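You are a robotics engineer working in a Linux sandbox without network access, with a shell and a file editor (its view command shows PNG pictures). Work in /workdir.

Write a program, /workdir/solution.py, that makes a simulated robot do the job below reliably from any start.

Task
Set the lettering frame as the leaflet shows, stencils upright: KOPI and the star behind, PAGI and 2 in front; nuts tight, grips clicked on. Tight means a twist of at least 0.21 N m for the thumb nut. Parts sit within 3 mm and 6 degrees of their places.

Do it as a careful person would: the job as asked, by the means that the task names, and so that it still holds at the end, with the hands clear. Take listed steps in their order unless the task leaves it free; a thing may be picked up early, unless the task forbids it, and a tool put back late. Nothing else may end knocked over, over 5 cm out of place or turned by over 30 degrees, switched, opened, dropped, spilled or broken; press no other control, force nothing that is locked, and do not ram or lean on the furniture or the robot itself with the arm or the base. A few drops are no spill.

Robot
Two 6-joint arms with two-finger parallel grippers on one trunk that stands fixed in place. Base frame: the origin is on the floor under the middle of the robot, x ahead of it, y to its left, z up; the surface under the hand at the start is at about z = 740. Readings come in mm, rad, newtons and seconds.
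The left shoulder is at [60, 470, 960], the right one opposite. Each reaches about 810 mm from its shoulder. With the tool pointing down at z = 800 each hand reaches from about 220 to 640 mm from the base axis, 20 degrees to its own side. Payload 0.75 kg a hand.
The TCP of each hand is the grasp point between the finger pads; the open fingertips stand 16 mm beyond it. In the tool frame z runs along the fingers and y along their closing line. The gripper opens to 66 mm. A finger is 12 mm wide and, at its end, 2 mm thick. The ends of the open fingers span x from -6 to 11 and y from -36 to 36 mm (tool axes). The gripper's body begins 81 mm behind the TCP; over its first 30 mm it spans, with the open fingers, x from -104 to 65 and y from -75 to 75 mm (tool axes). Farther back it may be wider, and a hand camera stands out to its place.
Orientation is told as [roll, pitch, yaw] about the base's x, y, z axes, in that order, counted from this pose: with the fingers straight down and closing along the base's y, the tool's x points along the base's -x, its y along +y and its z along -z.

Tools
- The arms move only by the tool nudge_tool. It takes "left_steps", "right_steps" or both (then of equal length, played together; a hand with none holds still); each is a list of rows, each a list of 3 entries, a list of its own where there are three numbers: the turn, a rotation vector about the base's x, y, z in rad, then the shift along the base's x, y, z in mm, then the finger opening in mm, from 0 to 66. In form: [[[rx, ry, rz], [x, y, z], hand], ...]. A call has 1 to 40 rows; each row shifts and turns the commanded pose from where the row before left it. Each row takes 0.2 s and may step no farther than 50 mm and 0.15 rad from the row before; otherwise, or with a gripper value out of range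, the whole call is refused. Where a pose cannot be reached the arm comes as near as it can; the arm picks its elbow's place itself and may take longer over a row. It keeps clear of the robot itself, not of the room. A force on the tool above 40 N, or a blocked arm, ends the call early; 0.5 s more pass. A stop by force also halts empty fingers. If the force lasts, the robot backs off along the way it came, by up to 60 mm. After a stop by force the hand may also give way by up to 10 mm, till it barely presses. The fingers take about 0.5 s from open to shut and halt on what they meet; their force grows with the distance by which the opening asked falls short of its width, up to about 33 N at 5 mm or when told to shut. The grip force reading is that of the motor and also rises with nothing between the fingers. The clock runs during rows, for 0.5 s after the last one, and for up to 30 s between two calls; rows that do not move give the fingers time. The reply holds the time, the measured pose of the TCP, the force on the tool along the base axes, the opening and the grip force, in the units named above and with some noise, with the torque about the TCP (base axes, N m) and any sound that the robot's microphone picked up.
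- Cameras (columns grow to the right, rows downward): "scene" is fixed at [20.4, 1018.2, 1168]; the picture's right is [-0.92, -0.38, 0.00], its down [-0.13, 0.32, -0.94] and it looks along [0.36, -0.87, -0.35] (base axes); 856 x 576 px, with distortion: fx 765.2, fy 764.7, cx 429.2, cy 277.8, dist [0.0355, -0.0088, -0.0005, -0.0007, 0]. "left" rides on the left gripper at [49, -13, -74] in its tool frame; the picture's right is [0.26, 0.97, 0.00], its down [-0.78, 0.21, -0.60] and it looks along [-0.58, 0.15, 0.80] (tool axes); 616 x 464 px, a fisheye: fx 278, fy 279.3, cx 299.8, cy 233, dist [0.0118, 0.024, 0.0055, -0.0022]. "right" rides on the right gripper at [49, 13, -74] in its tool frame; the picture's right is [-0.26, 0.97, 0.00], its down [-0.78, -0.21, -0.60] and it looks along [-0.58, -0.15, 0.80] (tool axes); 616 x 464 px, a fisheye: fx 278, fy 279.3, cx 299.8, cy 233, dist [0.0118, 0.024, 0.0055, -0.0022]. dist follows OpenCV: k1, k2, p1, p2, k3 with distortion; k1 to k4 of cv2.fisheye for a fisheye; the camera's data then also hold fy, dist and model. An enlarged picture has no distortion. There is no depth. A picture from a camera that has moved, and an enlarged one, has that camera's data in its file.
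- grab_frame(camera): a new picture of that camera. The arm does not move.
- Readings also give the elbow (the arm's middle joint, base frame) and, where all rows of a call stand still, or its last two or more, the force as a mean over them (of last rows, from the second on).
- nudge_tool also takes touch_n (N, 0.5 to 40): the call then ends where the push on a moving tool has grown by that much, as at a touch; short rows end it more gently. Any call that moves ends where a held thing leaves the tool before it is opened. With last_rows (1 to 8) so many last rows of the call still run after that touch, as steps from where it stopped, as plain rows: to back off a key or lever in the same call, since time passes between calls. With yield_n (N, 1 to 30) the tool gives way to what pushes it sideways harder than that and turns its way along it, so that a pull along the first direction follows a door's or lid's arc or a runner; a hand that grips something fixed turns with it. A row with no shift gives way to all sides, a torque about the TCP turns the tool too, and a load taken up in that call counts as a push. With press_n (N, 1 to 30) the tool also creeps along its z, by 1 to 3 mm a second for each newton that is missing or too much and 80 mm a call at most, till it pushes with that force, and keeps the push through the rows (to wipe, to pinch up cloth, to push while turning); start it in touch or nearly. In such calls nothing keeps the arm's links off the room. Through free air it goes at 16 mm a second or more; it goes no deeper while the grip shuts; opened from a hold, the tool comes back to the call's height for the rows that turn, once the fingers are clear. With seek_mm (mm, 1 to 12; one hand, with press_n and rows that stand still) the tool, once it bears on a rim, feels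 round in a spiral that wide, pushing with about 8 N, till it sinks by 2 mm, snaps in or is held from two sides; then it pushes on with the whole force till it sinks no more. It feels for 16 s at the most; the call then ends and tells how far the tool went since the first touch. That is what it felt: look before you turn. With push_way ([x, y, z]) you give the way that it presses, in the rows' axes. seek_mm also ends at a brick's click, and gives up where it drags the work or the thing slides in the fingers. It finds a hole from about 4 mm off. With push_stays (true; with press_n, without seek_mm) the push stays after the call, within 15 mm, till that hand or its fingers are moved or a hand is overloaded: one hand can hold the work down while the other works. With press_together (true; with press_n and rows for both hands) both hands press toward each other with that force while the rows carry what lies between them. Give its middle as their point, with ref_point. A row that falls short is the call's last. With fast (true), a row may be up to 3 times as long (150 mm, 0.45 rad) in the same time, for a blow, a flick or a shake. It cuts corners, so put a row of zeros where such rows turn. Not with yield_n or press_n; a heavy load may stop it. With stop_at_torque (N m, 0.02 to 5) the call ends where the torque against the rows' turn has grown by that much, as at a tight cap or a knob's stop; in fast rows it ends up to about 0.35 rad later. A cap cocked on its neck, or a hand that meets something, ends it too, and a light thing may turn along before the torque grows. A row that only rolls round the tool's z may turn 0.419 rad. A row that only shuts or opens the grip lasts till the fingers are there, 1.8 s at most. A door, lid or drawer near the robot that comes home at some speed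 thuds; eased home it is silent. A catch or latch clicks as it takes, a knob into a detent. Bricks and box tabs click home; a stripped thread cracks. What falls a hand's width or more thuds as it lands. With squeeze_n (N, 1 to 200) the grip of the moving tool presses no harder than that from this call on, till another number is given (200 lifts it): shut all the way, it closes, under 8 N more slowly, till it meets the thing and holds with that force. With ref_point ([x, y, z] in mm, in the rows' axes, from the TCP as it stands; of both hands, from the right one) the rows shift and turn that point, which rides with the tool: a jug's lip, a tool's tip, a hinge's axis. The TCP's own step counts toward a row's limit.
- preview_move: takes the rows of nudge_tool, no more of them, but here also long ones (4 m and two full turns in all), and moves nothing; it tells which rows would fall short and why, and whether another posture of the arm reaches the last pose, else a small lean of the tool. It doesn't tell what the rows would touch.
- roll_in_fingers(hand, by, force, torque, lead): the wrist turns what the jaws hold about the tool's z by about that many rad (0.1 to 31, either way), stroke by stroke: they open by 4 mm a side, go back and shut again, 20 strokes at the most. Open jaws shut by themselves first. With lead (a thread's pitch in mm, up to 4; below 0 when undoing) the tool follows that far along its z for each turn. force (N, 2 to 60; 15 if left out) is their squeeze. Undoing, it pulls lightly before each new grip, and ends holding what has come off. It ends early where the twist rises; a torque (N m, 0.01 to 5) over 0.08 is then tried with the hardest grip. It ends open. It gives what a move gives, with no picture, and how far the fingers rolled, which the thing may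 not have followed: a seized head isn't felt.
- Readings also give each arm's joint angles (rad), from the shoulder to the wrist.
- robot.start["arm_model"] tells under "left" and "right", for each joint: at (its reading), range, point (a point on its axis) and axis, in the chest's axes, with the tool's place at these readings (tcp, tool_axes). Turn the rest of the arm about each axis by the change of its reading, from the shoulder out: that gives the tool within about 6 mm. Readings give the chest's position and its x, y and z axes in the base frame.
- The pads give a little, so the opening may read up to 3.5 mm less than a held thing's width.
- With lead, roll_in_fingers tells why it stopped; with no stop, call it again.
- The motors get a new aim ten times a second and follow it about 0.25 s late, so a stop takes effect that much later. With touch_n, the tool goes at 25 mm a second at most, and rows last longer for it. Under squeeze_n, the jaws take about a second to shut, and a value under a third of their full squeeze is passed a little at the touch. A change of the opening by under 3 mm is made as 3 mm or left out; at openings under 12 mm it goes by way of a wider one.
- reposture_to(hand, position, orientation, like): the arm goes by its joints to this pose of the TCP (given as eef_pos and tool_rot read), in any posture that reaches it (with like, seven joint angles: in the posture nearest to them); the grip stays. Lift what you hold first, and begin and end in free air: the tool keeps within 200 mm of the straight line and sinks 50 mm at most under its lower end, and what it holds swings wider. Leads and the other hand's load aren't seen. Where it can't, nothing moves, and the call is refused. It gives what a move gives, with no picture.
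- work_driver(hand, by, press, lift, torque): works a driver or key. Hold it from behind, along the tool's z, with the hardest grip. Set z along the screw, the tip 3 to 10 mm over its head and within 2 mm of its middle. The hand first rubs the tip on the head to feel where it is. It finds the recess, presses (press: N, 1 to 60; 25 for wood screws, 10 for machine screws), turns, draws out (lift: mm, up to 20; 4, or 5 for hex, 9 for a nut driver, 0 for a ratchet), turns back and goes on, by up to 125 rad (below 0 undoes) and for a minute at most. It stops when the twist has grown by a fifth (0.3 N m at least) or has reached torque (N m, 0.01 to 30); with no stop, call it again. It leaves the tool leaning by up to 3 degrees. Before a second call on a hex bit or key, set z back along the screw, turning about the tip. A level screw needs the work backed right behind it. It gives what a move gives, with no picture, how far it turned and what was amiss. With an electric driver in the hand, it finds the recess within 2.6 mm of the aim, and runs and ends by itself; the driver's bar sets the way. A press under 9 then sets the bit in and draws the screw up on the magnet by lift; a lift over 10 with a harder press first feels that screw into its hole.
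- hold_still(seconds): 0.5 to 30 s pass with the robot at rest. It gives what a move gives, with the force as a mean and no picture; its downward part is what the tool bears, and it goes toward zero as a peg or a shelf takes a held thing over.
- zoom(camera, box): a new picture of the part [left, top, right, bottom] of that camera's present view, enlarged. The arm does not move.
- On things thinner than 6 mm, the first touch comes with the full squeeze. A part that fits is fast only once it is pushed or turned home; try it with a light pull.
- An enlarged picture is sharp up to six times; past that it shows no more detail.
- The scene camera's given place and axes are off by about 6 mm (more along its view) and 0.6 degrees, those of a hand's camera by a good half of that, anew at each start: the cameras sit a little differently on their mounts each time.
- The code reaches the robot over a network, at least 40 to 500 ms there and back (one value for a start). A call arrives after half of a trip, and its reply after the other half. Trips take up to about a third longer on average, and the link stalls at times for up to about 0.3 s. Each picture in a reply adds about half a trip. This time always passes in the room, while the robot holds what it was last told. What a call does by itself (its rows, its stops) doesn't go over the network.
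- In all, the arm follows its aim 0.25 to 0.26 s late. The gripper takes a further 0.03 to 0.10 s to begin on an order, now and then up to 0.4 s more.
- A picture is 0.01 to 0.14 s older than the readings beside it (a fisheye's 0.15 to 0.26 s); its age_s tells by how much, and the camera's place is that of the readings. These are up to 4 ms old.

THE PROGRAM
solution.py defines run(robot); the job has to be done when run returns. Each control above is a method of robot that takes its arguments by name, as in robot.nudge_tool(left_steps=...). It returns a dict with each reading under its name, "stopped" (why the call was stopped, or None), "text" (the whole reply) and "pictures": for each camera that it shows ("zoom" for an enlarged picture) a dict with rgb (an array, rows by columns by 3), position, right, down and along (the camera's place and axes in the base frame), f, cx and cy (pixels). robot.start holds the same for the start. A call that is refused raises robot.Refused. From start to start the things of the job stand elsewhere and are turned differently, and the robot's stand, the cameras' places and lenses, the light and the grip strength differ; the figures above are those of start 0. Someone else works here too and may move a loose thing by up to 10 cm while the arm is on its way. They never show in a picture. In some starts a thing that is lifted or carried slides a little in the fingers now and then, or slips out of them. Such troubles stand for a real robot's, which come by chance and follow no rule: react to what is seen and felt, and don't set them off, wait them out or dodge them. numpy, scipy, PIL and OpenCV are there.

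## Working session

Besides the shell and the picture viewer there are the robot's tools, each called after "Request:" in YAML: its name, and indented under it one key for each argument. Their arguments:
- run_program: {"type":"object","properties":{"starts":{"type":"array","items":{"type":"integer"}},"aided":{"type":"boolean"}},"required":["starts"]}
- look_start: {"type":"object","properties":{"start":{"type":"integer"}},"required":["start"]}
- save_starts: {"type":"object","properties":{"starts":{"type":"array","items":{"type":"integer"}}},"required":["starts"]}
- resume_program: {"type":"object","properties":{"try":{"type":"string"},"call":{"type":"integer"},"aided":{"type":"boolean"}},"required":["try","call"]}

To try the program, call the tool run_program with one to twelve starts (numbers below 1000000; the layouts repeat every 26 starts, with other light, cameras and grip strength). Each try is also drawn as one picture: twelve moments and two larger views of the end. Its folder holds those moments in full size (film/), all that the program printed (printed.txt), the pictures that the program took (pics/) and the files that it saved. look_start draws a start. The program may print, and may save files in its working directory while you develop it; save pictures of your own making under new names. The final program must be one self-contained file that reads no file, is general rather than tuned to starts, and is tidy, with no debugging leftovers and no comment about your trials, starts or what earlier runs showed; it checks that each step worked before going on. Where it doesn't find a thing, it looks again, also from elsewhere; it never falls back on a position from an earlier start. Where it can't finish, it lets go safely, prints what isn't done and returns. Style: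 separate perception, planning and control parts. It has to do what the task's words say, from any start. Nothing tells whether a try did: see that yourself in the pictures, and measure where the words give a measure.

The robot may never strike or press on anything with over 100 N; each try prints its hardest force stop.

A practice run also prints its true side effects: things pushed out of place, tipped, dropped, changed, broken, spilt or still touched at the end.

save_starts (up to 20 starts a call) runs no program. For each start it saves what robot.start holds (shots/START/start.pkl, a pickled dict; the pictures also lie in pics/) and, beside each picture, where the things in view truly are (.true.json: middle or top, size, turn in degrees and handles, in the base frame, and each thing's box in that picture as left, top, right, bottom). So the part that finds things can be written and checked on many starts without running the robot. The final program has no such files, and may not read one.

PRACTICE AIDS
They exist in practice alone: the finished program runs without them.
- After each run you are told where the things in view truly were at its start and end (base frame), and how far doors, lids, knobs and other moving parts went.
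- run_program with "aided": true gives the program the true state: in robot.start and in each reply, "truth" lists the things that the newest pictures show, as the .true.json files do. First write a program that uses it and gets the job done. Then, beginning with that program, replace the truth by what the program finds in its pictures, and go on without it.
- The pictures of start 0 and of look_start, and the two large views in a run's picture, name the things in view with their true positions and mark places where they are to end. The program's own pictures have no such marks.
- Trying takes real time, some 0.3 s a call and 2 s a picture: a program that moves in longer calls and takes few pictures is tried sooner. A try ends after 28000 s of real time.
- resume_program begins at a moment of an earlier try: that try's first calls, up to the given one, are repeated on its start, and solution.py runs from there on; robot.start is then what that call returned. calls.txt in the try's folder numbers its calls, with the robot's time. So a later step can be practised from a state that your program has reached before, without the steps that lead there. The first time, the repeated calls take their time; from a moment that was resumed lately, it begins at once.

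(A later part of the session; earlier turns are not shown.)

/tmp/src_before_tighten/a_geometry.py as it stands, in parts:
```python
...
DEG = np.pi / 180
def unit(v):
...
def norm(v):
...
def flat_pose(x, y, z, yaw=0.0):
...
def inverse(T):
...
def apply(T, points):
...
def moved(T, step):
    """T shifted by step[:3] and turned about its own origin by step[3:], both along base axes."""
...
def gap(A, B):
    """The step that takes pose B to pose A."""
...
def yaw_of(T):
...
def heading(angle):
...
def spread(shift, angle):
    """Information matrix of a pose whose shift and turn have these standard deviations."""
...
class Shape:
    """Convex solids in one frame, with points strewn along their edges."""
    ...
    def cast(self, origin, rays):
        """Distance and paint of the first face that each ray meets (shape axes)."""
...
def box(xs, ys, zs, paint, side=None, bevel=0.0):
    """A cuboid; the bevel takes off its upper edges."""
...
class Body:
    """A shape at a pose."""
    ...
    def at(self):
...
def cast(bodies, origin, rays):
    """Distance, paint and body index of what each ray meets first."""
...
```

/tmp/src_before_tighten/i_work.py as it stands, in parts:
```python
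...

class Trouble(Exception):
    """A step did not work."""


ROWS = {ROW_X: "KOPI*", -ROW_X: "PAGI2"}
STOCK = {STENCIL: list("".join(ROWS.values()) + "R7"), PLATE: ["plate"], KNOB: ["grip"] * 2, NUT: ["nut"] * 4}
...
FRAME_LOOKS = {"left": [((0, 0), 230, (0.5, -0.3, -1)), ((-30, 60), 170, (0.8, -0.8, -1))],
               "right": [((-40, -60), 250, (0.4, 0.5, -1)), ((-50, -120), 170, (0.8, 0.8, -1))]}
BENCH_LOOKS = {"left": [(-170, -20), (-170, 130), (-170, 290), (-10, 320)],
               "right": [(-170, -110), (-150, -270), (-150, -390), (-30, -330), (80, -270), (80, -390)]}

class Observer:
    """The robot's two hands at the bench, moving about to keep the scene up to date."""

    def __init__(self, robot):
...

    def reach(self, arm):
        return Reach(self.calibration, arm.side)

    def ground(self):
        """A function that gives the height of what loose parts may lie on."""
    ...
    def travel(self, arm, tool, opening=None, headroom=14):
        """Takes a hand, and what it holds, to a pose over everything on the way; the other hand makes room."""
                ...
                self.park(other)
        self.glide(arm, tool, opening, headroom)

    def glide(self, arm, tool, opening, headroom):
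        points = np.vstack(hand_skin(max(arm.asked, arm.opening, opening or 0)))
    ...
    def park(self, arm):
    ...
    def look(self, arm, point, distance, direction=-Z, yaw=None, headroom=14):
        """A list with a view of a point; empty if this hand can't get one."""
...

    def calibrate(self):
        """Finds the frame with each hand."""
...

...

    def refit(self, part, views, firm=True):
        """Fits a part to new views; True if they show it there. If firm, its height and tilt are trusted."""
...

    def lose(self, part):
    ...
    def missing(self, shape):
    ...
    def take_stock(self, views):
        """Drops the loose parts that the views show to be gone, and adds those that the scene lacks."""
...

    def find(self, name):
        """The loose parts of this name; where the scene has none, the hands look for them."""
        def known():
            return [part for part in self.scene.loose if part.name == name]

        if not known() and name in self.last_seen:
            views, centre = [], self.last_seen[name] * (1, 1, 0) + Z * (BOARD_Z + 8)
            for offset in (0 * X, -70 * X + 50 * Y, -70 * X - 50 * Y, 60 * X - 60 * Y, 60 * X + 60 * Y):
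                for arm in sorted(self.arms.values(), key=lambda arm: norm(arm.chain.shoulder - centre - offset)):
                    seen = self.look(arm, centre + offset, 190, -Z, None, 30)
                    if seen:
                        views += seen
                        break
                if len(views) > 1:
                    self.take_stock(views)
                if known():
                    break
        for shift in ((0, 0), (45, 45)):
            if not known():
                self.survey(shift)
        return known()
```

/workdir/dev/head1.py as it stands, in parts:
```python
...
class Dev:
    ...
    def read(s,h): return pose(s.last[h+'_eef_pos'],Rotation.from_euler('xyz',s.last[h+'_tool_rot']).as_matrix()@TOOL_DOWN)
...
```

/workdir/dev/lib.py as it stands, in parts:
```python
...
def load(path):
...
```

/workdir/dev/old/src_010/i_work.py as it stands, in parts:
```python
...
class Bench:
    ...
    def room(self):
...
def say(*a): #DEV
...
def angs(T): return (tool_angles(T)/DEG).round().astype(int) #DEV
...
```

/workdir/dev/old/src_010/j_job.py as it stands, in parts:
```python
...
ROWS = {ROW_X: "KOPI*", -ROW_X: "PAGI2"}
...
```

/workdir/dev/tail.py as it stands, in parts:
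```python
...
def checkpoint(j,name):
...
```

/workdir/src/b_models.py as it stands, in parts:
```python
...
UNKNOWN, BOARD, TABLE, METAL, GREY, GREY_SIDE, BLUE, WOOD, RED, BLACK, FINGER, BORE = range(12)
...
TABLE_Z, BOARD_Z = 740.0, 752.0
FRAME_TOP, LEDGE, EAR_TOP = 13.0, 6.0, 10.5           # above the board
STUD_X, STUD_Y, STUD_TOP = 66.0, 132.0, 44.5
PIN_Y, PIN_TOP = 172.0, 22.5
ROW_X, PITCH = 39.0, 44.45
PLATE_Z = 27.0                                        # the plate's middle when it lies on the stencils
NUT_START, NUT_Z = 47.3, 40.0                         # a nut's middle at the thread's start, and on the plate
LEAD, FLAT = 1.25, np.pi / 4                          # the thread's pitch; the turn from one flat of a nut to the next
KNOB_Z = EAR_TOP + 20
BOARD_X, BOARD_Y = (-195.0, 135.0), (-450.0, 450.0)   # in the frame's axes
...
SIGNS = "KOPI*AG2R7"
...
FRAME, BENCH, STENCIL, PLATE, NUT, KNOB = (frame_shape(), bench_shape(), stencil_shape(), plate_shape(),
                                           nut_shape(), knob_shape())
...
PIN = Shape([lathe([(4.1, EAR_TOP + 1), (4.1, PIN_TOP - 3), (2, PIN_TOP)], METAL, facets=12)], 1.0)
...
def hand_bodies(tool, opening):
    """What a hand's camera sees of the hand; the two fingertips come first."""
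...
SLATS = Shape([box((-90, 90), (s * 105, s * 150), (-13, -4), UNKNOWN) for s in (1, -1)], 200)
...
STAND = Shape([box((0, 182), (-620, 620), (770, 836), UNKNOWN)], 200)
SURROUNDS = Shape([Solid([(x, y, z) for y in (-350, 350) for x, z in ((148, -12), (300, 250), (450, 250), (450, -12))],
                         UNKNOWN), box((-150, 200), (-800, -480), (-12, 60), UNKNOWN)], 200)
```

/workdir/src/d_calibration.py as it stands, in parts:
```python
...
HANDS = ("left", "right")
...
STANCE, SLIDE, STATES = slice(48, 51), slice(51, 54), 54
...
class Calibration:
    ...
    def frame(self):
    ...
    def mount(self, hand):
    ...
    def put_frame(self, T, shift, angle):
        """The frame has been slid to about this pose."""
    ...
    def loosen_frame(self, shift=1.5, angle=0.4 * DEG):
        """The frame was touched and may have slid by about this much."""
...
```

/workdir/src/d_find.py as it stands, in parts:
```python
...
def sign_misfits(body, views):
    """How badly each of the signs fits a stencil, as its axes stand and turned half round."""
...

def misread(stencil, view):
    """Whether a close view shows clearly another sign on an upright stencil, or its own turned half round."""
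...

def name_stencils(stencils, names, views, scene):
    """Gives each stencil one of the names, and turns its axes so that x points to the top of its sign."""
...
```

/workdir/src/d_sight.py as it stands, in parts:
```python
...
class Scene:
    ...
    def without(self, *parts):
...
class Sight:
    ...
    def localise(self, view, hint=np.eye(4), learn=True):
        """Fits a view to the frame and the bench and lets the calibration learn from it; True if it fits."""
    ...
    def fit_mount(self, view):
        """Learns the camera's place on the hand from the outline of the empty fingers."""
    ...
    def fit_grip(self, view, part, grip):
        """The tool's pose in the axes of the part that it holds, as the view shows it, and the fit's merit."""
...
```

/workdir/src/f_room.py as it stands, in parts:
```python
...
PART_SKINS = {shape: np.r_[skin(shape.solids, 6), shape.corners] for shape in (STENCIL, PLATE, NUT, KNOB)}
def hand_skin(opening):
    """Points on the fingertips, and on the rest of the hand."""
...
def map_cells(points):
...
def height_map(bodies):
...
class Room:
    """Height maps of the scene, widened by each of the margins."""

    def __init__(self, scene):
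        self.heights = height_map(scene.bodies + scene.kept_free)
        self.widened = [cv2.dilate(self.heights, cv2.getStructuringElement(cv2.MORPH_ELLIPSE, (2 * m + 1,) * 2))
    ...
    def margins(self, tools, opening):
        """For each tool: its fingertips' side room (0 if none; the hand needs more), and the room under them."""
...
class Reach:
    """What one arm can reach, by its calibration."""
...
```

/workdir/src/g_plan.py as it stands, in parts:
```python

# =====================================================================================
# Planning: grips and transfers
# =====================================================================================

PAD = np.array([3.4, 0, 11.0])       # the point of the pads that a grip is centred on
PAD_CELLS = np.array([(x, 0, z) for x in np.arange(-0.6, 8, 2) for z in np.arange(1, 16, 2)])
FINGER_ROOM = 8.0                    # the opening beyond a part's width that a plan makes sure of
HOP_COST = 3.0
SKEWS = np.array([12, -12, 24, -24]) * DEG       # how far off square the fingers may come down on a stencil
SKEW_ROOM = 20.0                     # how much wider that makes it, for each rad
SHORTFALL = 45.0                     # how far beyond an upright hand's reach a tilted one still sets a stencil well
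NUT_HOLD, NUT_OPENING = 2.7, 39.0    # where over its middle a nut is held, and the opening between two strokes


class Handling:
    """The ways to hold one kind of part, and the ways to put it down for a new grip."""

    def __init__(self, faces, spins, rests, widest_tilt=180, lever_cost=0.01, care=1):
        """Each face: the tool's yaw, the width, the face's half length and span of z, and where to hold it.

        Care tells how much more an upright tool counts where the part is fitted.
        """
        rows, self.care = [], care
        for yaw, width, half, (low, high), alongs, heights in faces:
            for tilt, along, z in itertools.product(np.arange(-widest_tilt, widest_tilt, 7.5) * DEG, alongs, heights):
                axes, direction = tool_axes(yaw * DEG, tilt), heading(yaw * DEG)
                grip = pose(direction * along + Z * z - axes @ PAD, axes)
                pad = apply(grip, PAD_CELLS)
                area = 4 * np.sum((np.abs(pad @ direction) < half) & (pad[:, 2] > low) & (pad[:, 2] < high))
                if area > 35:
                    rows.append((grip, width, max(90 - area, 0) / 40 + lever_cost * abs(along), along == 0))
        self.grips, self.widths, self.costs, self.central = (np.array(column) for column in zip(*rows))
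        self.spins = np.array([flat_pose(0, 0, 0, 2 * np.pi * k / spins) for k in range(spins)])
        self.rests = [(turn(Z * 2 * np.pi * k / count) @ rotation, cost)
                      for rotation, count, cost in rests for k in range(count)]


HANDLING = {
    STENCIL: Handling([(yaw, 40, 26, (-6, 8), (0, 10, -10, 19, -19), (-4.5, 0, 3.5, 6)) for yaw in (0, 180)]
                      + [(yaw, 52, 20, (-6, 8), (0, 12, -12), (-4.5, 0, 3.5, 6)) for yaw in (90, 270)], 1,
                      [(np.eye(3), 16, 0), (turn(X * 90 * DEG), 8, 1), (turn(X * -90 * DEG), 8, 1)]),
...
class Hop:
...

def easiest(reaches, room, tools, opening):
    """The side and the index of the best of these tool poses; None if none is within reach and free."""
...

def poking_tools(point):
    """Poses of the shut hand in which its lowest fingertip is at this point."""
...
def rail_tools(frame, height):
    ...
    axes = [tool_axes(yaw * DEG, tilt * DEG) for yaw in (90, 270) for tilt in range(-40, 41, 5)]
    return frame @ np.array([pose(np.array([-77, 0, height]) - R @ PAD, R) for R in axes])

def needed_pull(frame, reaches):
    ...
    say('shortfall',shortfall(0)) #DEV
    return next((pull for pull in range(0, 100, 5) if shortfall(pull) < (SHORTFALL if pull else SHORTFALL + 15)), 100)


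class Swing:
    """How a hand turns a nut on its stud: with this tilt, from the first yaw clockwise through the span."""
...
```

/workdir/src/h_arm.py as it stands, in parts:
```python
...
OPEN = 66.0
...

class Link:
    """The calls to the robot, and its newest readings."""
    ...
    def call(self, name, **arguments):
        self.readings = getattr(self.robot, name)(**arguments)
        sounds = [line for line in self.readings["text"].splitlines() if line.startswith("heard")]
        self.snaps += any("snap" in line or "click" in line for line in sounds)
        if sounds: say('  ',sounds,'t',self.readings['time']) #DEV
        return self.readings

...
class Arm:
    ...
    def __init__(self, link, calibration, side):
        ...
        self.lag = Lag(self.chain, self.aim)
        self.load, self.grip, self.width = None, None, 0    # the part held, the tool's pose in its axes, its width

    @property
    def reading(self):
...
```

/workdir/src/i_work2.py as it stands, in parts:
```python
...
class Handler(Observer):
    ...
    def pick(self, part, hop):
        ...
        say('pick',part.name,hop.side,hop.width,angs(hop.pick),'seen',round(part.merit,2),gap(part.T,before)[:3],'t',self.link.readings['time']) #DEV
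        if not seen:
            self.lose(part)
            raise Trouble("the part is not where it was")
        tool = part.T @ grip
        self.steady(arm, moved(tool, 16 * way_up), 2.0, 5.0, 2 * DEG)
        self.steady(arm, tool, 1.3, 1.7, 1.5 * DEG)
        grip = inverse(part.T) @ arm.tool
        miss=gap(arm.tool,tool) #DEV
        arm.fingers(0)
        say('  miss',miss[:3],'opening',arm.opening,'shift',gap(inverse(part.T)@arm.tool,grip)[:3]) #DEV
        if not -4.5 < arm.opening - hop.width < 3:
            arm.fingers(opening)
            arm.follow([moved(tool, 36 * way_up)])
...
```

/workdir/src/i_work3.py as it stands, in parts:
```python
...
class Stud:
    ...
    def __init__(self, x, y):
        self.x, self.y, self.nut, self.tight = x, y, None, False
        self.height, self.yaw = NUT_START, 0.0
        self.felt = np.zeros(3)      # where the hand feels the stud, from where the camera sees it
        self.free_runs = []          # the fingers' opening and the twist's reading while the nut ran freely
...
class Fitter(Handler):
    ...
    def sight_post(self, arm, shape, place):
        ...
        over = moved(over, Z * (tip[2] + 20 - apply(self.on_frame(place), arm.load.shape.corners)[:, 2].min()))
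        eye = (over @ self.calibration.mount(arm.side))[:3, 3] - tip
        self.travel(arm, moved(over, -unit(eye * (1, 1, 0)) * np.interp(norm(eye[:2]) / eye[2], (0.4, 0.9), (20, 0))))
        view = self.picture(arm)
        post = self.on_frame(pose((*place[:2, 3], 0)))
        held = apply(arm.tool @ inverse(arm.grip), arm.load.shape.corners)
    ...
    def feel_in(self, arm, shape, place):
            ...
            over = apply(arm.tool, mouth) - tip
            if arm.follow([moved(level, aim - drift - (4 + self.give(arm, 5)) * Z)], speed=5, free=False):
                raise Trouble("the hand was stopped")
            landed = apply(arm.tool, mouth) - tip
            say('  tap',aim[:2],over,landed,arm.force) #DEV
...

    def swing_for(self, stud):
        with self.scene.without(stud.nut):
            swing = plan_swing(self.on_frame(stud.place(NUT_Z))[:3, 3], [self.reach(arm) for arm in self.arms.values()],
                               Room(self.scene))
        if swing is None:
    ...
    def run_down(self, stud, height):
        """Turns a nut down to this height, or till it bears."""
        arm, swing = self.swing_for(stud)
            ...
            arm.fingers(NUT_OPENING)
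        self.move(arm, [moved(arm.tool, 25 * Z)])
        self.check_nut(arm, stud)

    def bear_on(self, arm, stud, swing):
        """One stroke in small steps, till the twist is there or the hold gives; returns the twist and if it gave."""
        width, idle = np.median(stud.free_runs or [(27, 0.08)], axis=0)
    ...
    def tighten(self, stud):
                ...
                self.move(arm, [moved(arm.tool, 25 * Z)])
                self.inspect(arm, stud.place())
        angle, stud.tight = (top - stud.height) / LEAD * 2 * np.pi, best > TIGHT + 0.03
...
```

```bash
cd /workdir && python3 - <<'E'
def sub(f,a,b,n=1):
    s=open(f).read(); assert s.count(a)>=1,(f,a); open(f,'w').write(s.replace(a,b,n))
def cut(f,a,b,new):
    s=open(f).read(); i=s.index(a); k=s.index(b,i) if b else len(s); open(f,'w').write(s[:i]+new+s[k:])
f='src/g_plan.py'
sub(f,'SHORTFALL = 45.0 ','SHORTFALL = 62.0 ')
sub(f,'SHORTFALL + 15','SHORTFALL + 12')
cut(f,'def easiest','def poking_tools','''def easiest(reaches, room, tools, opening, onward=np.eye(4)):
    """The side and the best of these tool poses; None if none is free and within reach, also when moved onward."""
    costs = np.array([reach.strain(tools) + reach.strain(onward @ tools) for reach in reaches]) + Planner.posture_costs(tools)
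    open_to = np.flatnonzero(np.isfinite(costs).any(0))
    if len(open_to):
        costs[:, open_to[room.margins(tools[open_to], opening)[0] < 1]] = np.inf
    arm, index = np.unravel_index(costs.argmin(), costs.shape)
    return (reaches[arm].side, tools[index]) if np.isfinite(costs.min()) else None


''')
sub(f,'np.array([-77, 0, height])','np.array([-75.5, 0, height])')
sub(f,'''class Swing:''','''def swept_zone(frame, pull):
    """What has to be free to pull the frame so far: its way, the finger's, and a corner for handing stencils over."""
    spans = [((-100 - pull, 100), (-160, 160)), ((-30 - pull, 30), (-200, 200)),
             ((-120 - pull, 0), (-25, 25)), ((BOARD_X[0], 0), (-220, 0))]
    return Body(Shape([box(xs, ys, (0, 30), UNKNOWN) for xs, ys in spans], 200), frame)


def sighting_pose(reach, over, mount, load, grip, tip):
    """The pose nearest to the one over a post from which the hand's camera sees its tip past the load."""
    ring = tip + np.array([6.5 * heading(k * FLAT) - Z * depth for k in range(8) for depth in (0, 5)])
    choices = []
    for shift in range(0, 51, 5):
        tool = moved(over, -shift * unit(over[:3, 0] * (1, 1, 0)))
        eye = (tool @ mount)[:3, 3]
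        depth = cast(hand_bodies(tool, 27) + [Body(load, tool @ inverse(grip))], eye, unit(ring - eye))[0]
        if not shift or np.isfinite(reach.strain(tool)):
            choices.append((np.isfinite(depth).sum(), shift, tool))
    return min(choices, key=lambda choice: choice[:2])[2]


class Swing:''')

# ---------------------------------------------------------------- arm
f='src/h_arm.py'
sub(f,'''class Link:''','''class Trouble(Exception):
    """A step did not work."""


class Link:''')
sub(f,'''        self.readings = getattr(self.robot, name)(**arguments)
''','''        try:
            self.readings = getattr(self.robot, name)(**arguments)
        except self.robot.Refused as refusal:
            raise Trouble(f"the robot refused a call ({refusal})") from refusal
''')
sub(f,'''its axes, its width
''','''its axes, its width
        self.source = None                                  # the tool's pose where it took that part
''')

# ---------------------------------------------------------------- observer
f='src/i_work.py'
sub(f,'''class Trouble(Exception):
    """A step did not work."""


''','')
sub(f,'''
    def reach(self, arm):
        return Reach(self.calibration, arm.side)
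''','''        self.busy = self.arms["left"]

    def reach(self, arm):
        return Reach(self.calibration, arm.side)

    @property
    def reaches(self):
        return [self.reach(arm) for arm in self.arms.values()]

    def on_frame(self, place):
        return self.scene.frame.T @ place

    def miss(self, part, place):
        """How far a part is from a place on the frame, in the frame's axes."""
        return gap(inverse(self.scene.frame.T) @ part.T, place)
''')
sub(f,'''        self.glide(arm, tool, opening, headroom)

''','''        self.busy = arm
        self.glide(arm, tool, opening, headroom)

''')
cut(f,'    def calibrate(self)','    def refit(','''    def look_at(self, point, distance, slant=0.0, headroom=14):
        """The same from whichever hand is handy; the slant tips the view away from that hand's shoulder."""
        for arm in sorted(self.arms.values(), key=lambda arm: norm(arm.chain.shoulder - point) - 120 * (arm is self.busy)):
            views = self.look(arm, point, distance, slant * unit((point - arm.chain.shoulder) * (1, 1, 0)) - Z, None, headroom)
            if views:
                return views
        return []

    def inspect(self, place, distance=120):
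        """Views of a place on the frame, which may have slid since it was last seen."""
        for shift, angle, farther in ((2, 0.7, 0), (8, 3, 60), (25, 8, 130)):
            self.calibration.loosen_frame(shift, angle * DEG)
            views = self.look_at(self.on_frame(place)[:3, 3], distance + farther, 0.9, 14 + shift)
            if views and views[0].placed:
                return views
        for offset in (0 * Y, 80 * Y, -80 * Y):
            if any(map(self.sight.follow_frame, self.look_at(self.scene.frame.at + offset, 330, 0.5, 60))):
                return self.look_at(self.on_frame(place)[:3, 3], distance, 0.9, 30)
        raise Trouble("the frame is not where it was")

    def find_frame(self):
        """Finds the frame in the first picture of the left hand, or else from elsewhere."""
        start = self.link.robot.start
        views = [self.sight.view(start["pictures"][side], side, start[side + "_opening"]) for side in HANDS]
        for view in views:
            self.sight.fit_mount(view)
        self.sight.find_frame(views[0])
        for x, y in ((500, 160), (460, 20), (540, 300), (580, 100)):
            if not self.sight.calibrated:
                self.look(self.arms["left"], np.array([x, y, BOARD_Z]), 300, (0.5, 0, -1), None, 100)
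        if not self.sight.calibrated:
            raise Trouble("the frame was not found")
        self.scene.kept_free = [Body(STAND, self.calibration.stance), Body(SURROUNDS, self.scene.bench.T)]

    def survey(self, shift=(0, 0)):
        """Looks over the whole bench."""
        views = []
        for side, arm in self.arms.items():
            for place, distance, direction in FRAME_LOOKS[side]:
                views += self.look(arm, apply(self.scene.frame.T, (*np.add(place, shift), 8)), distance, direction, None, 50)
            for place in BENCH_LOOKS[side]:
                views += self.look(arm, apply(self.scene.bench.T, (*np.add(place, shift), 8)), 200, -Z, 0, 50)
        self.scene.kept_free[0].T = self.calibration.stance
        views = [view for view in views if view.side in self.sight.calibrated]
        for view in views:
            self.sight.localise(view, learn=False)
        self.take_stock(views)

''')
cut(f,'''    def find(self, name):''',None,'''    def find(self, name):
        """The loose parts of this name; where one has been lost, the hands look for it first."""
        def known():
            return [part for part in self.scene.loose if part.name == name]

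        def lost():
            return any(name in self.missing(shape) for shape in STOCK)

        if lost() and name in self.last_seen:
            views, centre = [], self.last_seen.pop(name) * (1, 1, 0) + Z * (BOARD_Z + 8)
            for offset in (0 * X, -70 * X + 50 * Y, -70 * X - 50 * Y, 60 * X - 60 * Y, 60 * X + 60 * Y):
                views += self.look_at(centre + offset, 190, 0, 30)
                if len(views) > 1:
                    self.take_stock(views)
                if not lost():
                    break
            if lost():
                self.survey()
        for shift in SURVEY_SHIFTS:
            if not known():
                self.survey(shift)
        if not known():
            raise Trouble(f"no part '{name}' was found")
        return known()
''')
sub(f,'''

class Observer''','''SURVEY_SHIFTS = ((0, 0), (45, 45), (30, -45))


class Observer''')

# ---------------------------------------------------------------- handler
open('src/i_work2.py','w').write('''

# =====================================================================================
# Control: picking and placing
# =====================================================================================

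class Handler(Observer):
    """Moves parts from place to place."""

    def __init__(self, robot):
        super().__init__(robot)
        self.shunned = []        # the hops whose picks have failed in the present step

    def move(self, arm, tools, **options):
        if arm.follow(tools, **options):
            raise Trouble("the hand was stopped")

    def steady(self, arm, tool, *tolerances):
        if arm.settle(tool, *tolerances):
            raise Trouble("the hand was stopped")

    def plan(self, parts, goals, turns=(0,)):
        """The first hop of the cheapest way for one of the parts to a goal. One that lies on the frame comes first."""
        astray = [part for part in parts if (np.abs(self.miss(part, np.eye(4))[:2]) < (95, 190)).all()]
        hops = []
        for part in sorted(astray or parts, key=lambda part: norm(part.at - goals[0][0][:3, 3])):
            with self.scene.without(part):
                hop = Planner(part, Room(self.scene), self.reaches).plan(goals, turns, self.shunned)
            if hop:
                hops.append(hop)
                if hop.cost < HOP_COST + 1.5:
                    break
        if not hops:
            raise Trouble("no grip reaches")
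        return min(hops, key=lambda hop: hop.cost)

    def confirm(self, part, view):
        """Fits a part that is about to be picked up to a close view."""
        before=part.T.copy() #DEV
        seen = self.refit(part, [view])
        say('  seen',round(part.merit,2),gap(part.T,before)[:3],'view',len(VLOG)-1) #DEV
        if not seen or part.shape is STENCIL and part.T[2, 2] > 0.9 and misread(part, view):
            for doubtful in self.scene.loose if seen else [part]:
                if doubtful.shape is part.shape:
                    self.lose(doubtful)
            raise Trouble("the part is not as it was")

    def pick(self, hop):
        arm, part, skew = self.arms[hop.side], hop.part, flat_pose(0, 0, 0, hop.skew)
        opening = min(hop.width + SKEW_ROOM * abs(hop.skew) + FINGER_ROOM + 5, OPEN)
        part.T = hop.pick @ inverse(skew @ hop.grip)
        way_up = unit(Z - hop.pick[2, 1] * hop.pick[:3, 1])
        say('pick',part.name,part.at,hop.side,hop.width,angs(hop.pick),'skew',round(hop.skew/DEG),'cost',round(hop.cost,1),'last',hop.last,'t',self.link.readings['time']) #DEV
        self.travel(arm, moved(hop.pick, 36 * way_up), opening)
        self.confirm(part, self.picture(arm))
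        tool = part.T @ skew @ hop.grip
        self.steady(arm, moved(tool, 16 * way_up), 2.0, 5.0, 2 * DEG)
        self.steady(arm, tool, 1.3, 1.7, 1.5 * DEG)
        miss=gap(arm.tool,tool) #DEV
        arm.fingers(0)
        say('  miss',miss[:3],'opening',arm.opening,'grip force',self.link.readings[arm.side+'_finger_force']) #DEV
        if not -4.5 < arm.opening - hop.width < 3:
            arm.fingers(opening)
            arm.follow([moved(tool, 36 * way_up)])
            self.lose(part)
            raise Trouble("the fingers did not close on the part")
        arm.load, arm.width, arm.source = part, hop.width, arm.tool
        arm.grip = centred(inverse(part.T @ skew) @ arm.tool, hop.grip)
        self.scene.parts.remove(part)
        self.move(arm, [moved(tool, 25 * Z)], speed=20)

    def check_grip(self, arm):
        """Looks at how the part sits in the fingers, and at the frame."""
        view = self.picture(arm)
        if view.contrary:
            raise Trouble("the frame is not where it was")
        before=arm.grip #DEV
        arm.grip, merit = self.sight.fit_grip(view, arm.load, arm.grip)
        d=gap(inverse(arm.grip),inverse(before));say('  grip',round(merit,2),d[:3],d[3:]/DEG,'view',len(VLOG)-1,view.placed,round(view.share,2),view.count,view.step[:3]) #DEV

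    def release(self, arm, rise=35):
        part = arm.load
        part.T, arm.load = arm.tool @ inverse(arm.grip), None
        self.scene.parts.append(part)
        arm.fingers(min(arm.width + FINGER_ROOM - 1, OPEN))
        arm.follow([moved(arm.tool, rise * Z)], speed=20)

    def place(self, arm, target):
        """Sets the part down at the pose that the function target gives."""
        part = arm.load
        self.travel(arm, moved(target() @ arm.grip, 22 * Z))
        self.check_grip(arm)
        self.steady(arm, moved(target() @ arm.grip, 10 * Z), 0.9, 3.0, 1.0 * DEG)
        miss=gap(arm.tool,moved(target() @ arm.grip, 10 * Z)) #DEV
        self.move(arm, [moved(target() @ arm.grip, -2 * Z)], speed=5, free=False)
        m=gap(arm.tool,target()@arm.grip);say('  place',target()[:3,3],angs(arm.tool),'hover miss',miss[:3],'end miss',m[:3],arm.force) #DEV
        self.release(arm)
        part.T = target()

    def lay(self, hop):
        """Ends a hop on the board, and looks how the part lies there."""
        arm = self.arms[hop.side]
        self.place(arm, lambda: hop.rest)
        if not self.refit(hop.part, [self.picture(arm)], firm=False):
            self.lose(hop.part)
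            raise Trouble("the part did not stay where it was put")
        say('  lies',round(hop.part.merit,2),gap(hop.part.T,hop.rest)[:3]) #DEV

    def bring(self, parts, goals, turns=(0,)):
        """Moves one of the parts on till a hand holds it in a grip that reaches a goal; returns that last hop."""
        for _ in range(5):
            hop = self.plan(parts, goals, turns)
            self.shunned.append(hop)
            self.pick(hop)
            self.shunned.pop()
            if hop.last:
                return hop
            self.lay(hop)
            parts = [hop.part]
        raise Trouble("the part got no nearer to its place")

    def reach_for(self, tools, opening, onward=np.eye(4)):
        """Takes a hand to the easiest of these poses at the frame; returns the arm and its pose."""
        choice = easiest(self.reaches, Room(self.scene), tools, opening, onward)
        if choice is None:
            raise Trouble("no hand reaches there")
        arm, place = self.arms[choice[0]], inverse(self.scene.frame.T) @ choice[1]
        self.travel(arm, moved(choice[1], 30 * Z), max(opening, NUT_OPENING))
        if self.picture(arm).contrary:
            raise Trouble("the frame is not where it was")
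        arm.fingers(opening)
        self.steady(arm, moved(self.on_frame(place), 15 * Z), 1.5, 4.0, 2 * DEG)
        self.steady(arm, self.on_frame(place), 1.3, 1.7, 1.5 * DEG)
        return arm, self.on_frame(place)

    def recover(self):
        """Brings the hands back to a known state after a trouble: empty and off the bench."""
        for arm in self.arms.values():
            if arm.load and arm.opening < arm.width - 8:
                arm.load.T = arm.tool @ inverse(arm.grip)
                self.lose(arm.load)
                arm.load = None
            elif not arm.load and arm.asked == 0 and arm.opening > 8:
                arm.fingers(min(arm.opening + FINGER_ROOM + 2, OPEN))
            if arm.tool[2, 3] < BOARD_Z + 70:
                arm.follow([moved(arm.tool, 20 * Z)], speed=10)
            if arm.load:
                self.travel(arm, moved(arm.source, 20 * Z))
                arm.follow([moved(arm.source, Z)], speed=6, free=False)
                self.release(arm)
''')
E
```

```text
(no output)
```

```bash
cd /workdir && python3 - <<'E'
def sub(f,a,b,n=1):
    s=open(f).read(); assert s.count(a)>=1,(f,a); open(f,'w').write(s.replace(a,b,n))
def cut(f,a,b,new):
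    s=open(f).read(); i=s.index(a); k=s.index(b,i) if b else len(s); open(f,'w').write(s[:i]+new+s[k:])
cut('src/d_find.py','def misread','def name_stencils','''def other_reading(stencil, view):
    """The sign and the turn of its top, if a close view clearly shows others than an upright stencil is taken to have."""
    misfits = sign_misfits(stencil, [view])
    own = misfits[SIGNS.index(stencil.name)]
    say('  sign',stencil.name,own,SIGNS[misfits.min(1).argmin()],np.sort(misfits.ravel())[:3]) #DEV
    if stencil.T[2, 2] < 0.9 or (own.min() if stencil.name in "IO" else own[0]) < 1.5 * misfits.min() + 5:
        return None
    sign, way = np.unravel_index(misfits.argmin(), misfits.shape)
    return SIGNS[sign], way * np.pi


''')
cut('src/i_work2.py','''        if not seen or part.shape is STENCIL''','''    def pick(''','''        if not seen:
            self.lose(part)
            raise Trouble("the part is not where it was")
        reading = part.shape is STENCIL and other_reading(part, view)
        if reading:
            for other in self.scene.loose:
                if other.name == reading[0] != part.name:
                    self.lose(other)
            part.name, part.T = reading[0], part.T @ flat_pose(0, 0, 0, reading[1])
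            raise Trouble("the stencil was misread")

''')
f='src/i_work3.py'
sub(f,'''        self.x, self.y, self.nut, self.tight = x, y, None, False
        self.height, self.yaw = NUT_START, 0.0
''','''        self.x, self.y = x, y
        self.clear()

    def clear(self):
        self.nut, self.engaged, self.tight = None, False, False
        self.height, self.yaw = NUT_START, 0.0
''')
sub(f,'''    def on_frame(self, place):
        return self.scene.frame.T @ place

''','')
sub(f,'''        eye = (over @ self.calibration.mount(arm.side))[:3, 3] - tip
        self.travel(arm, moved(over, -unit(eye * (1, 1, 0)) * np.interp(norm(eye[:2]) / eye[2], (0.4, 0.9), (20, 0))))
        view = self.picture(arm)
''','''        self.travel(arm, sighting_pose(self.reach(arm), over, self.calibration.mount(arm.side), arm.load.shape, arm.grip, tip))
        view = self.picture(arm)
        if view.contrary:
            raise Trouble("the frame is not where it was")
''')
sub(f,'''            if arm.follow([moved(level, aim - drift - (4 + self.give(arm, 5)) * Z)], speed=5, free=False):
                raise Trouble("the hand was stopped")
''','''            self.move(arm, [moved(level, aim - drift - (4 + self.give(arm, 5)) * Z)], speed=5, free=False)
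''')
cut(f,'    def inspect(self','    def swing_for','''    def check_nut(self, stud):
        """Looks whether the nut is about as far down as its turns tell; False if it is not seen on its stud."""
        for distance in (120, 165):
            views = self.inspect(stud.place(), distance)
            probes = [Body(NUT, self.on_frame(stud.place(height) @ flat_pose(0, 0, 0, yaw)))
                      for height in (stud.height, stud.height + 3.5, NUT_START) for yaw in (0, FLAT / 2)]
            with self.scene.without(stud.nut):
                merits = [refit(probe, views, self.scene, spread(2, (2 * DEG, 2 * DEG, 8 * DEG))) for probe in probes]
            miss = self.miss(probes[np.argmax(merits)], stud.place())
            say('  nut seen',np.array(merits)*100,miss*[1,1,1,57,57,57],'view',len(VLOG)-1,'slide',self.calibration.state[SLIDE]*[1,1,57]) #DEV
            if max(merits) > 0.5 and norm(miss[:2]) < 5:
                if miss[2] > 3.5 and not stud.tight:
                    stud.height = min(stud.height + miss[2], NUT_START)
                    self.scene.fitted[stud.nut] = stud.place()
                stud.engaged |= stud.height < NUT_START - 3.5
                return True
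        return False

''')
sub(f,'''[self.reach(arm) for arm in self.arms.values()],
                               Room(self.scene))''','''self.reaches, Room(self.scene))''')
sub(f,'''"""Turns a nut down to this height, or till it bears."""''','''"""Turns a nut down to this height, or till it bears; True if it is then about on the plate."""''')
sub(f,'''        self.move(arm, [moved(arm.tool, 25 * Z)])
        self.check_nut(arm, stud)

''','''        self.move(arm, [moved(arm.tool, 25 * Z)])
        self.check_nut(stud)
        return stud.height < height + (3 if stopped else 0.3)

''')
sub(f,'self.inspect(arm, stud.place())','self.inspect(stud.place())')
sub(f,'''            self.check_nut(arm, stud)
        return angle
''','''            self.check_nut(stud)
        return angle

    def put_on_pin(self, arm, seat):
        """Sets the grip in the hand over its pin and presses it as hard as the fingers hold."""
        snaps = self.link.snaps
        self.feel_in(arm, PIN, seat)
        if self.link.snaps == snaps:
            arm.press(self.on_frame(seat)[:3, 3], 22, (self.on_frame(seat) @ arm.grip)[2, 3] - 3)
        self.release(arm)

    def push_home(self, knob, force):
        """Presses on the top of a grip with the shut fingers."""
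        top = apply(knob.T, Z * KNOB.corners[:, 2].max())
        arm, tool = self.reach_for(poking_tools(top + 3 * Z), 0)
        arm.press(top, force, tool[2, 3] - 12)
        self.move(arm, [moved(tool, 25 * Z)])
''')
open('src/j_job.py','w').write('''

# =====================================================================================
# The job
# =====================================================================================

TRIES = 7


class Job(Fitter):
    """The leaflet's steps. Each looks whether it has worked, and can be begun again after a trouble."""

    def __init__(self, robot):
        super().__init__(robot)
        self.studs = [Stud(x * STUD_X, y * STUD_Y) for x, y in ((1, -1), (-1, 1), (1, 1), (-1, -1))]

    def steps(self):
        return [("finding the frame and the parts", self.get_ready),
                ("bringing the frame within reach", self.pull_frame),
                ("the back row", functools.partial(self.set_row, ROW_X)),
                ("the front row", functools.partial(self.set_row, -ROW_X)),
                ("the clamp plate", functools.partial(self.attempt, self.set_plate)),
                ("the nuts", self.set_nuts),
                ("tightening the nuts", self.tighten_nuts),
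                ("the grips", self.set_grips),
                ("putting the frame back", self.return_frame)]

    def attempt(self, step, *arguments):
        """Tries a step till it has worked, and looks again after each trouble."""
        self.shunned = []
        for number in range(TRIES):
            try:
                if number:
                    self.recover()
                    self.inspect(pose((-40, 0, FRAME_TOP)), 210)
                if number == 3:
                    self.survey()
                return step(*arguments)
            except Trouble as trouble:
                say('TROUBLE',step.__name__,trouble,'t',self.link.readings['time']) #DEV
                if number == TRIES - 1:
                    raise

    def leave(self):
        """Lets go of everything and takes the hands away."""
        with contextlib.suppress(Trouble):
            self.recover()
        for arm in self.arms.values():
            if arm.load:
                self.release(arm)
            for _ in range(2):
                with contextlib.suppress(Trouble):
                    self.park(arm)

    def get_ready(self):
        self.find_frame()
        for shift in SURVEY_SHIFTS:
            if any(map(self.missing, STOCK)):
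                self.attempt(self.survey, shift)
        self.scene.kept_free += [Body(SLATS, part.T) for part in self.scene.parts if part.shape is PLATE]

    # ----- The frame

    def clear_away(self, zone):
        """Moves one nut or grip out of a zone; False if none is left in it."""
        heights = height_map([zone])
        parts = [part for name in ("nut", "grip") for part in self.find(name)
                 if heights[map_cells(apply(part.T, PART_SKINS[part.shape]))].max() > TABLE_Z]
        if not parts:
            return False
        part = max(parts, key=lambda part: part.at[1])
        with self.scene.without(part):
            planner = Planner(part, Room(self.scene, zone), self.reaches)
        goals = [(T, cost) for T, cost in planner.stops(apply(zone.T, (-170, 200, 0)), 5) if T[2, 2] > 0.999]
        if not goals:
            raise Trouble("there is no room on the board")
        self.lay(self.bring([part], goals))
        return True

    def slide_frame(self, goal):
        """Takes the frame by its front rail and slides it to this pose."""
        for _ in range(3):
            frame = self.scene.frame.T
            if norm(gap(frame, goal)[:3]) < 12 and norm(gap(frame, goal)[3:]) < 5 * DEG:
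                return
            tools = rail_tools(frame, PLATE_Z + 2.5 if self.scene.clamped else LEDGE + 3.5)
            arm, _ = self.reach_for(tools, 41, goal @ inverse(frame))
            arm.fingers(0)
            if not 21 < arm.opening < 34:
                raise Trouble("the fingers did not close on the rail")
            grip = inverse(self.scene.frame.T) @ arm.tool
            arm.follow([goal @ grip], speed=6, free=False)
            say('slid',gap(arm.tool,goal@grip)*[1,1,1,57,57,57],arm.force,arm.opening) #DEV
            self.calibration.put_frame(arm.tool @ inverse(grip), 3, 1.5 * DEG)
            self.scene.put_frame(self.calibration.frame)
            self.move(arm, [arm.tool], free=False)
            arm.fingers(39)
            self.move(arm, [moved(arm.tool, 35 * Z)], speed=20)
            self.inspect(pose((-40, 0, FRAME_TOP)), 190)
            say('  frame',gap(self.scene.frame.T,goal)*[1,1,1,57,57,57]) #DEV
        raise Trouble("the frame does not follow the hand")

    def pull_frame(self):
        bench = self.scene.bench.T
        pull = needed_pull(bench, self.reaches)
        if pull:
            for _ in range(10):
                if not self.attempt(self.clear_away, swept_zone(bench, pull)):
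                    break
            self.attempt(self.slide_frame, bench @ pose((-pull, 0, 0)))

    def return_frame(self):
        """Slides the frame back to where it stood, or nearly, if it is far from there."""
        bench = self.scene.bench.T
        if norm(gap(self.scene.frame.T, bench)[:3]) > 35:
            self.attempt(self.slide_frame, moved(bench, 15 * unit(self.scene.frame.at - bench[:3, 3])))

    # ----- Stencils and plate

    def seen_miss(self, part, place):
        """Looks at a part that should lie about at a place on the frame; returns how far from that it is."""
        self.calibration.loosen_frame()
        local = inverse(self.scene.frame.T) @ part.T
        for views in (lambda: [self.picture(self.busy)], lambda: self.inspect(place, 130 + part.shape.radius / 2)):
            views = views()
            part.T = self.on_frame(local)
            if views and views[0].placed and self.refit(part, views, firm=False):
                miss = self.miss(part, place)
                say('  seated',part.name,round(part.merit,2),miss[:3],miss[3:]/DEG,'slide',self.calibration.state[SLIDE]*[1,1,57.3],'view',len(VLOG)-1) #DEV
                return miss
        self.lose(part)
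        raise Trouble("the part is not where it was put")

    def nudge(self, stencil, miss):
        """Pushes a stencil that rides on its pocket's rim toward the middle, with the shut fingers in its tray."""
        way = 25 * np.array([miss[4], -miss[3]]) - miss[:2]
        axis = np.abs(way).argmax()
        direction = np.sign(way[axis]) * np.eye(3)[axis]
        arm, tool = self.reach_for(poking_tools(apply(stencil.T, 1.5 * Z)), 0)
        tips = apply(inverse(stencil.T) @ tool, hand_skin(0)[0])
        slack = (21.5, 15.5)[axis] - (tips[tips[:, 2] < 8.5] @ direction).max()
        pushed = moved(tool, stencil.T[:3, :3] @ direction * (slack + abs(miss[axis]) + 2.5))
        self.move(arm, [pushed], speed=4, free=False)
        say('  nudged',direction,round(slack,1),gap(arm.tool,pushed)[:3],arm.force) #DEV
        self.move(arm, [tool, moved(tool, 35 * Z)], speed=12)
        arm.fingers(OPEN)

    def set_stencil(self, sign, pocket):
        def is_near(miss):
            return norm(miss[:2]) < 8 and abs(miss[5]) < 8 * DEG and norm(miss[3:5]) < 25 * DEG

        parts = self.find(sign)
        stencil = next((part for part in parts if is_near(self.miss(part, pocket)) and not self.shunned), None)
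        if not stencil:
            hop = self.bring(parts, [(moved(self.on_frame(pocket), Z * rise), cost)
                                     for rise, cost in ((2, 0), (5, 0.5), (8, 1.3))])
            stencil, place = hop.part, pose((*pocket[:2, 3], hop.rest[2, 3] - BOARD_Z))
            self.place(self.arms[hop.side], lambda: self.on_frame(place))
            stencil.T = self.on_frame(pocket)
        for nudges in range(3):
            miss = self.seen_miss(stencil, pocket)
            if norm(miss[:2]) < 2.5 and miss[2] < 1.6 and norm(miss[3:]) < 2.5 * DEG:
                self.scene.fitted[stencil] = pocket
                return
            if nudges < 2 and is_near(miss):
                self.nudge(stencil, miss)
                stencil.T = self.on_frame(pocket)
        self.shunned.append(None)
        raise Trouble("the stencil has not sunk into its pocket")

    def set_row(self, x):
        """Fills a row from the pocket that is hardest to reach on; one that can't be filled yet waits for the others."""
        todo = [(sign, pose((x, (2 - k) * PITCH, LEDGE + 8))) for k, sign in enumerate(ROWS[x])]
        todo.sort(key=lambda item: -min(norm(self.on_frame(item[1])[:3, 3] - arm.chain.shoulder) for arm in self.arms.values()))
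        failures = 0
        while todo:
            try:
                self.attempt(self.set_stencil, *todo[0])
                todo, failures = todo[1:], 0
            except Trouble:
                todo, failures = todo[1:] + todo[:1], failures + 1
                if failures >= len(todo):
                    raise
                self.recover()

    def lower_plate(self, arm, seat):
        """Brings the plate in the hand over the studs, and down onto the stencils."""
        above = STUD_TOP + 5 - PLATE_Z

        def tool(height):
            return moved(self.on_frame(seat) @ arm.grip, height * Z)

        self.travel(arm, tool(above + 14), headroom=10)
        for _ in range(4):
            self.check_grip(arm)
            self.steady(arm, tool(above + 6), 1.0, 2.5, 0.5 * DEG)
            self.check_grip(arm)
            self.steady(arm, tool(above + 4), 0.8, 2.0, 0.4 * DEG)
            say('  hover',gap(arm.tool,tool(above+4))*[1,1,1,57,57,57]) #DEV
            self.move(arm, [tool(above - 9)], speed=3, free=False)
            say('  down1',gap(arm.tool,tool(0))*[1,1,1,57,57,57],arm.force) #DEV
            if gap(arm.tool, tool(above))[2] < -4:
                arm.follow([tool(-4)], speed=4, free=False)
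                say('  down2',gap(arm.tool,tool(0))*[1,1,1,57,57,57],arm.force) #DEV
                return
            self.move(arm, [tool(above + 10)], speed=8)
            self.calibration.loosen_frame()
        raise Trouble("the plate does not go over the studs")

    def set_plate(self):
        plate, seat = self.find("plate")[0], pose((0, 0, PLATE_Z))
        if self.miss(plate, seat)[2] > 3 or norm(self.miss(plate, seat)[:2]) > 4:
            hop = self.bring([plate], [(self.on_frame(seat), 0)])
            arm = self.arms[hop.side]
            arm.lag.forget(3, 0.005)
            self.lower_plate(arm, seat if hop.rest[0, 0] > 0 else seat @ flat_pose(0, 0, 0, np.pi))
            self.release(arm, 50)
            arm.lag.forget(3, 0.005)
        plate.T = self.on_frame(seat)
        miss = self.seen_miss(plate, seat)
        if norm(miss[:2]) > 4 or miss[2] > 3 or norm(miss[3:]) > 2 * DEG:
            raise Trouble("the plate has not sunk onto the stencils")
        self.scene.fitted[plate] = moved(seat, np.r_[miss[:2], 0, 0, 0, miss[5]])

    # ----- Nuts and grips

    def set_nut(self, stud):
        """Puts a nut on a stud, unless one is there, and runs it down to the plate."""
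        if stud.nut and not self.check_nut(stud) and not stud.engaged:
            self.lose(stud.nut)
            stud.clear()
        if not stud.nut:
            hop = self.bring(self.find("nut"), [(self.on_frame(stud.place(NUT_START + 5)), 0)], (0, -FLAT))
            stud.yaw = yaw_of(inverse(self.scene.frame.T) @ hop.rest)
            self.start_nut(self.arms[hop.side], stud)
        if not any(self.run_down(stud, NUT_Z + 0.2) for _ in range(3)):
            if not stud.engaged:
                del self.scene.fitted[stud.nut]
                stud.clear()
            raise Trouble("the nut does not run down")

    def set_nuts(self):
        for stud in self.studs:
            self.attempt(self.set_nut, stud)

    def tighten_nuts(self):
        """Goes round crosswise till the nuts stay as they are, since each that bites may ease the others."""
        for number in range(6):
            angles = [self.attempt(self.tighten, stud) for stud in self.studs]
            if all(stud.tight for stud in self.studs) and number and max(angles[1:]) < 20 * DEG:
                return
        if not all(stud.tight for stud in self.studs):
            raise Trouble("a nut does not get tight")

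    def set_grip(self, seat, snaps):
        """Puts a grip on its pin, unless one is there, and presses till more than so many snaps have been heard."""
        def is_on(miss):
            return norm(miss[:2]) < 4 and miss[2] < 8 and norm(miss[3:5]) < 12 * DEG

        knobs = self.find("grip")
        knob = next((part for part in knobs if is_on(self.miss(part, seat @ flat_pose(0, 0, 0, yaw_of(part.T))))), None)
        if not knob:
            hop = self.bring(knobs, [(self.on_frame(seat), 0)])
            knob = hop.part
            self.put_on_pin(self.arms[hop.side], pose(seat[:3, 3], (inverse(self.scene.frame.T) @ hop.rest)[:3, :3]))
        for force in (28, 33, None):
            knob.T = self.on_frame(seat)
            miss = self.seen_miss(knob, seat)
            if not is_on(miss):
                raise Trouble("the grip is not on its pin")
            if self.link.snaps > snaps and miss[2] < 2.5 or not force and miss[2] < 1.2:
                self.scene.fitted[knob] = seat
                return
            if force:
                self.push_home(knob, force)
        raise Trouble("the grip does not click on")

    def set_grips(self):
        for y in (PIN_Y, -PIN_Y):
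            self.attempt(self.set_grip, pose((0, y, KNOB_Z)), self.link.snaps)


def run(robot):
    job = Job(robot)
    steps = job.steps()
    try:
        while steps:
            steps[0][1]()
            say('DONE',steps[0][0],'t',job.link.readings['time']) #DEV
            checkpoint(job,'s%d'%(10-len(steps))) #DEV
            del steps[0]
        print("The lettering frame is set.")
    except Trouble as trouble:
        print(f"Stopped, since {trouble}. Not done: {', '.join(name for name, _ in steps)}.")
    finally:
        job.leave()
''')
sub('src/f_room.py','''    def __init__(self, scene):
        self.heights = height_map(scene.bodies + scene.kept_free)''','''    def __init__(self, scene, *more):
        self.heights = height_map(scene.bodies + scene.kept_free + list(more))''')
E
```

```text
(no output)
```

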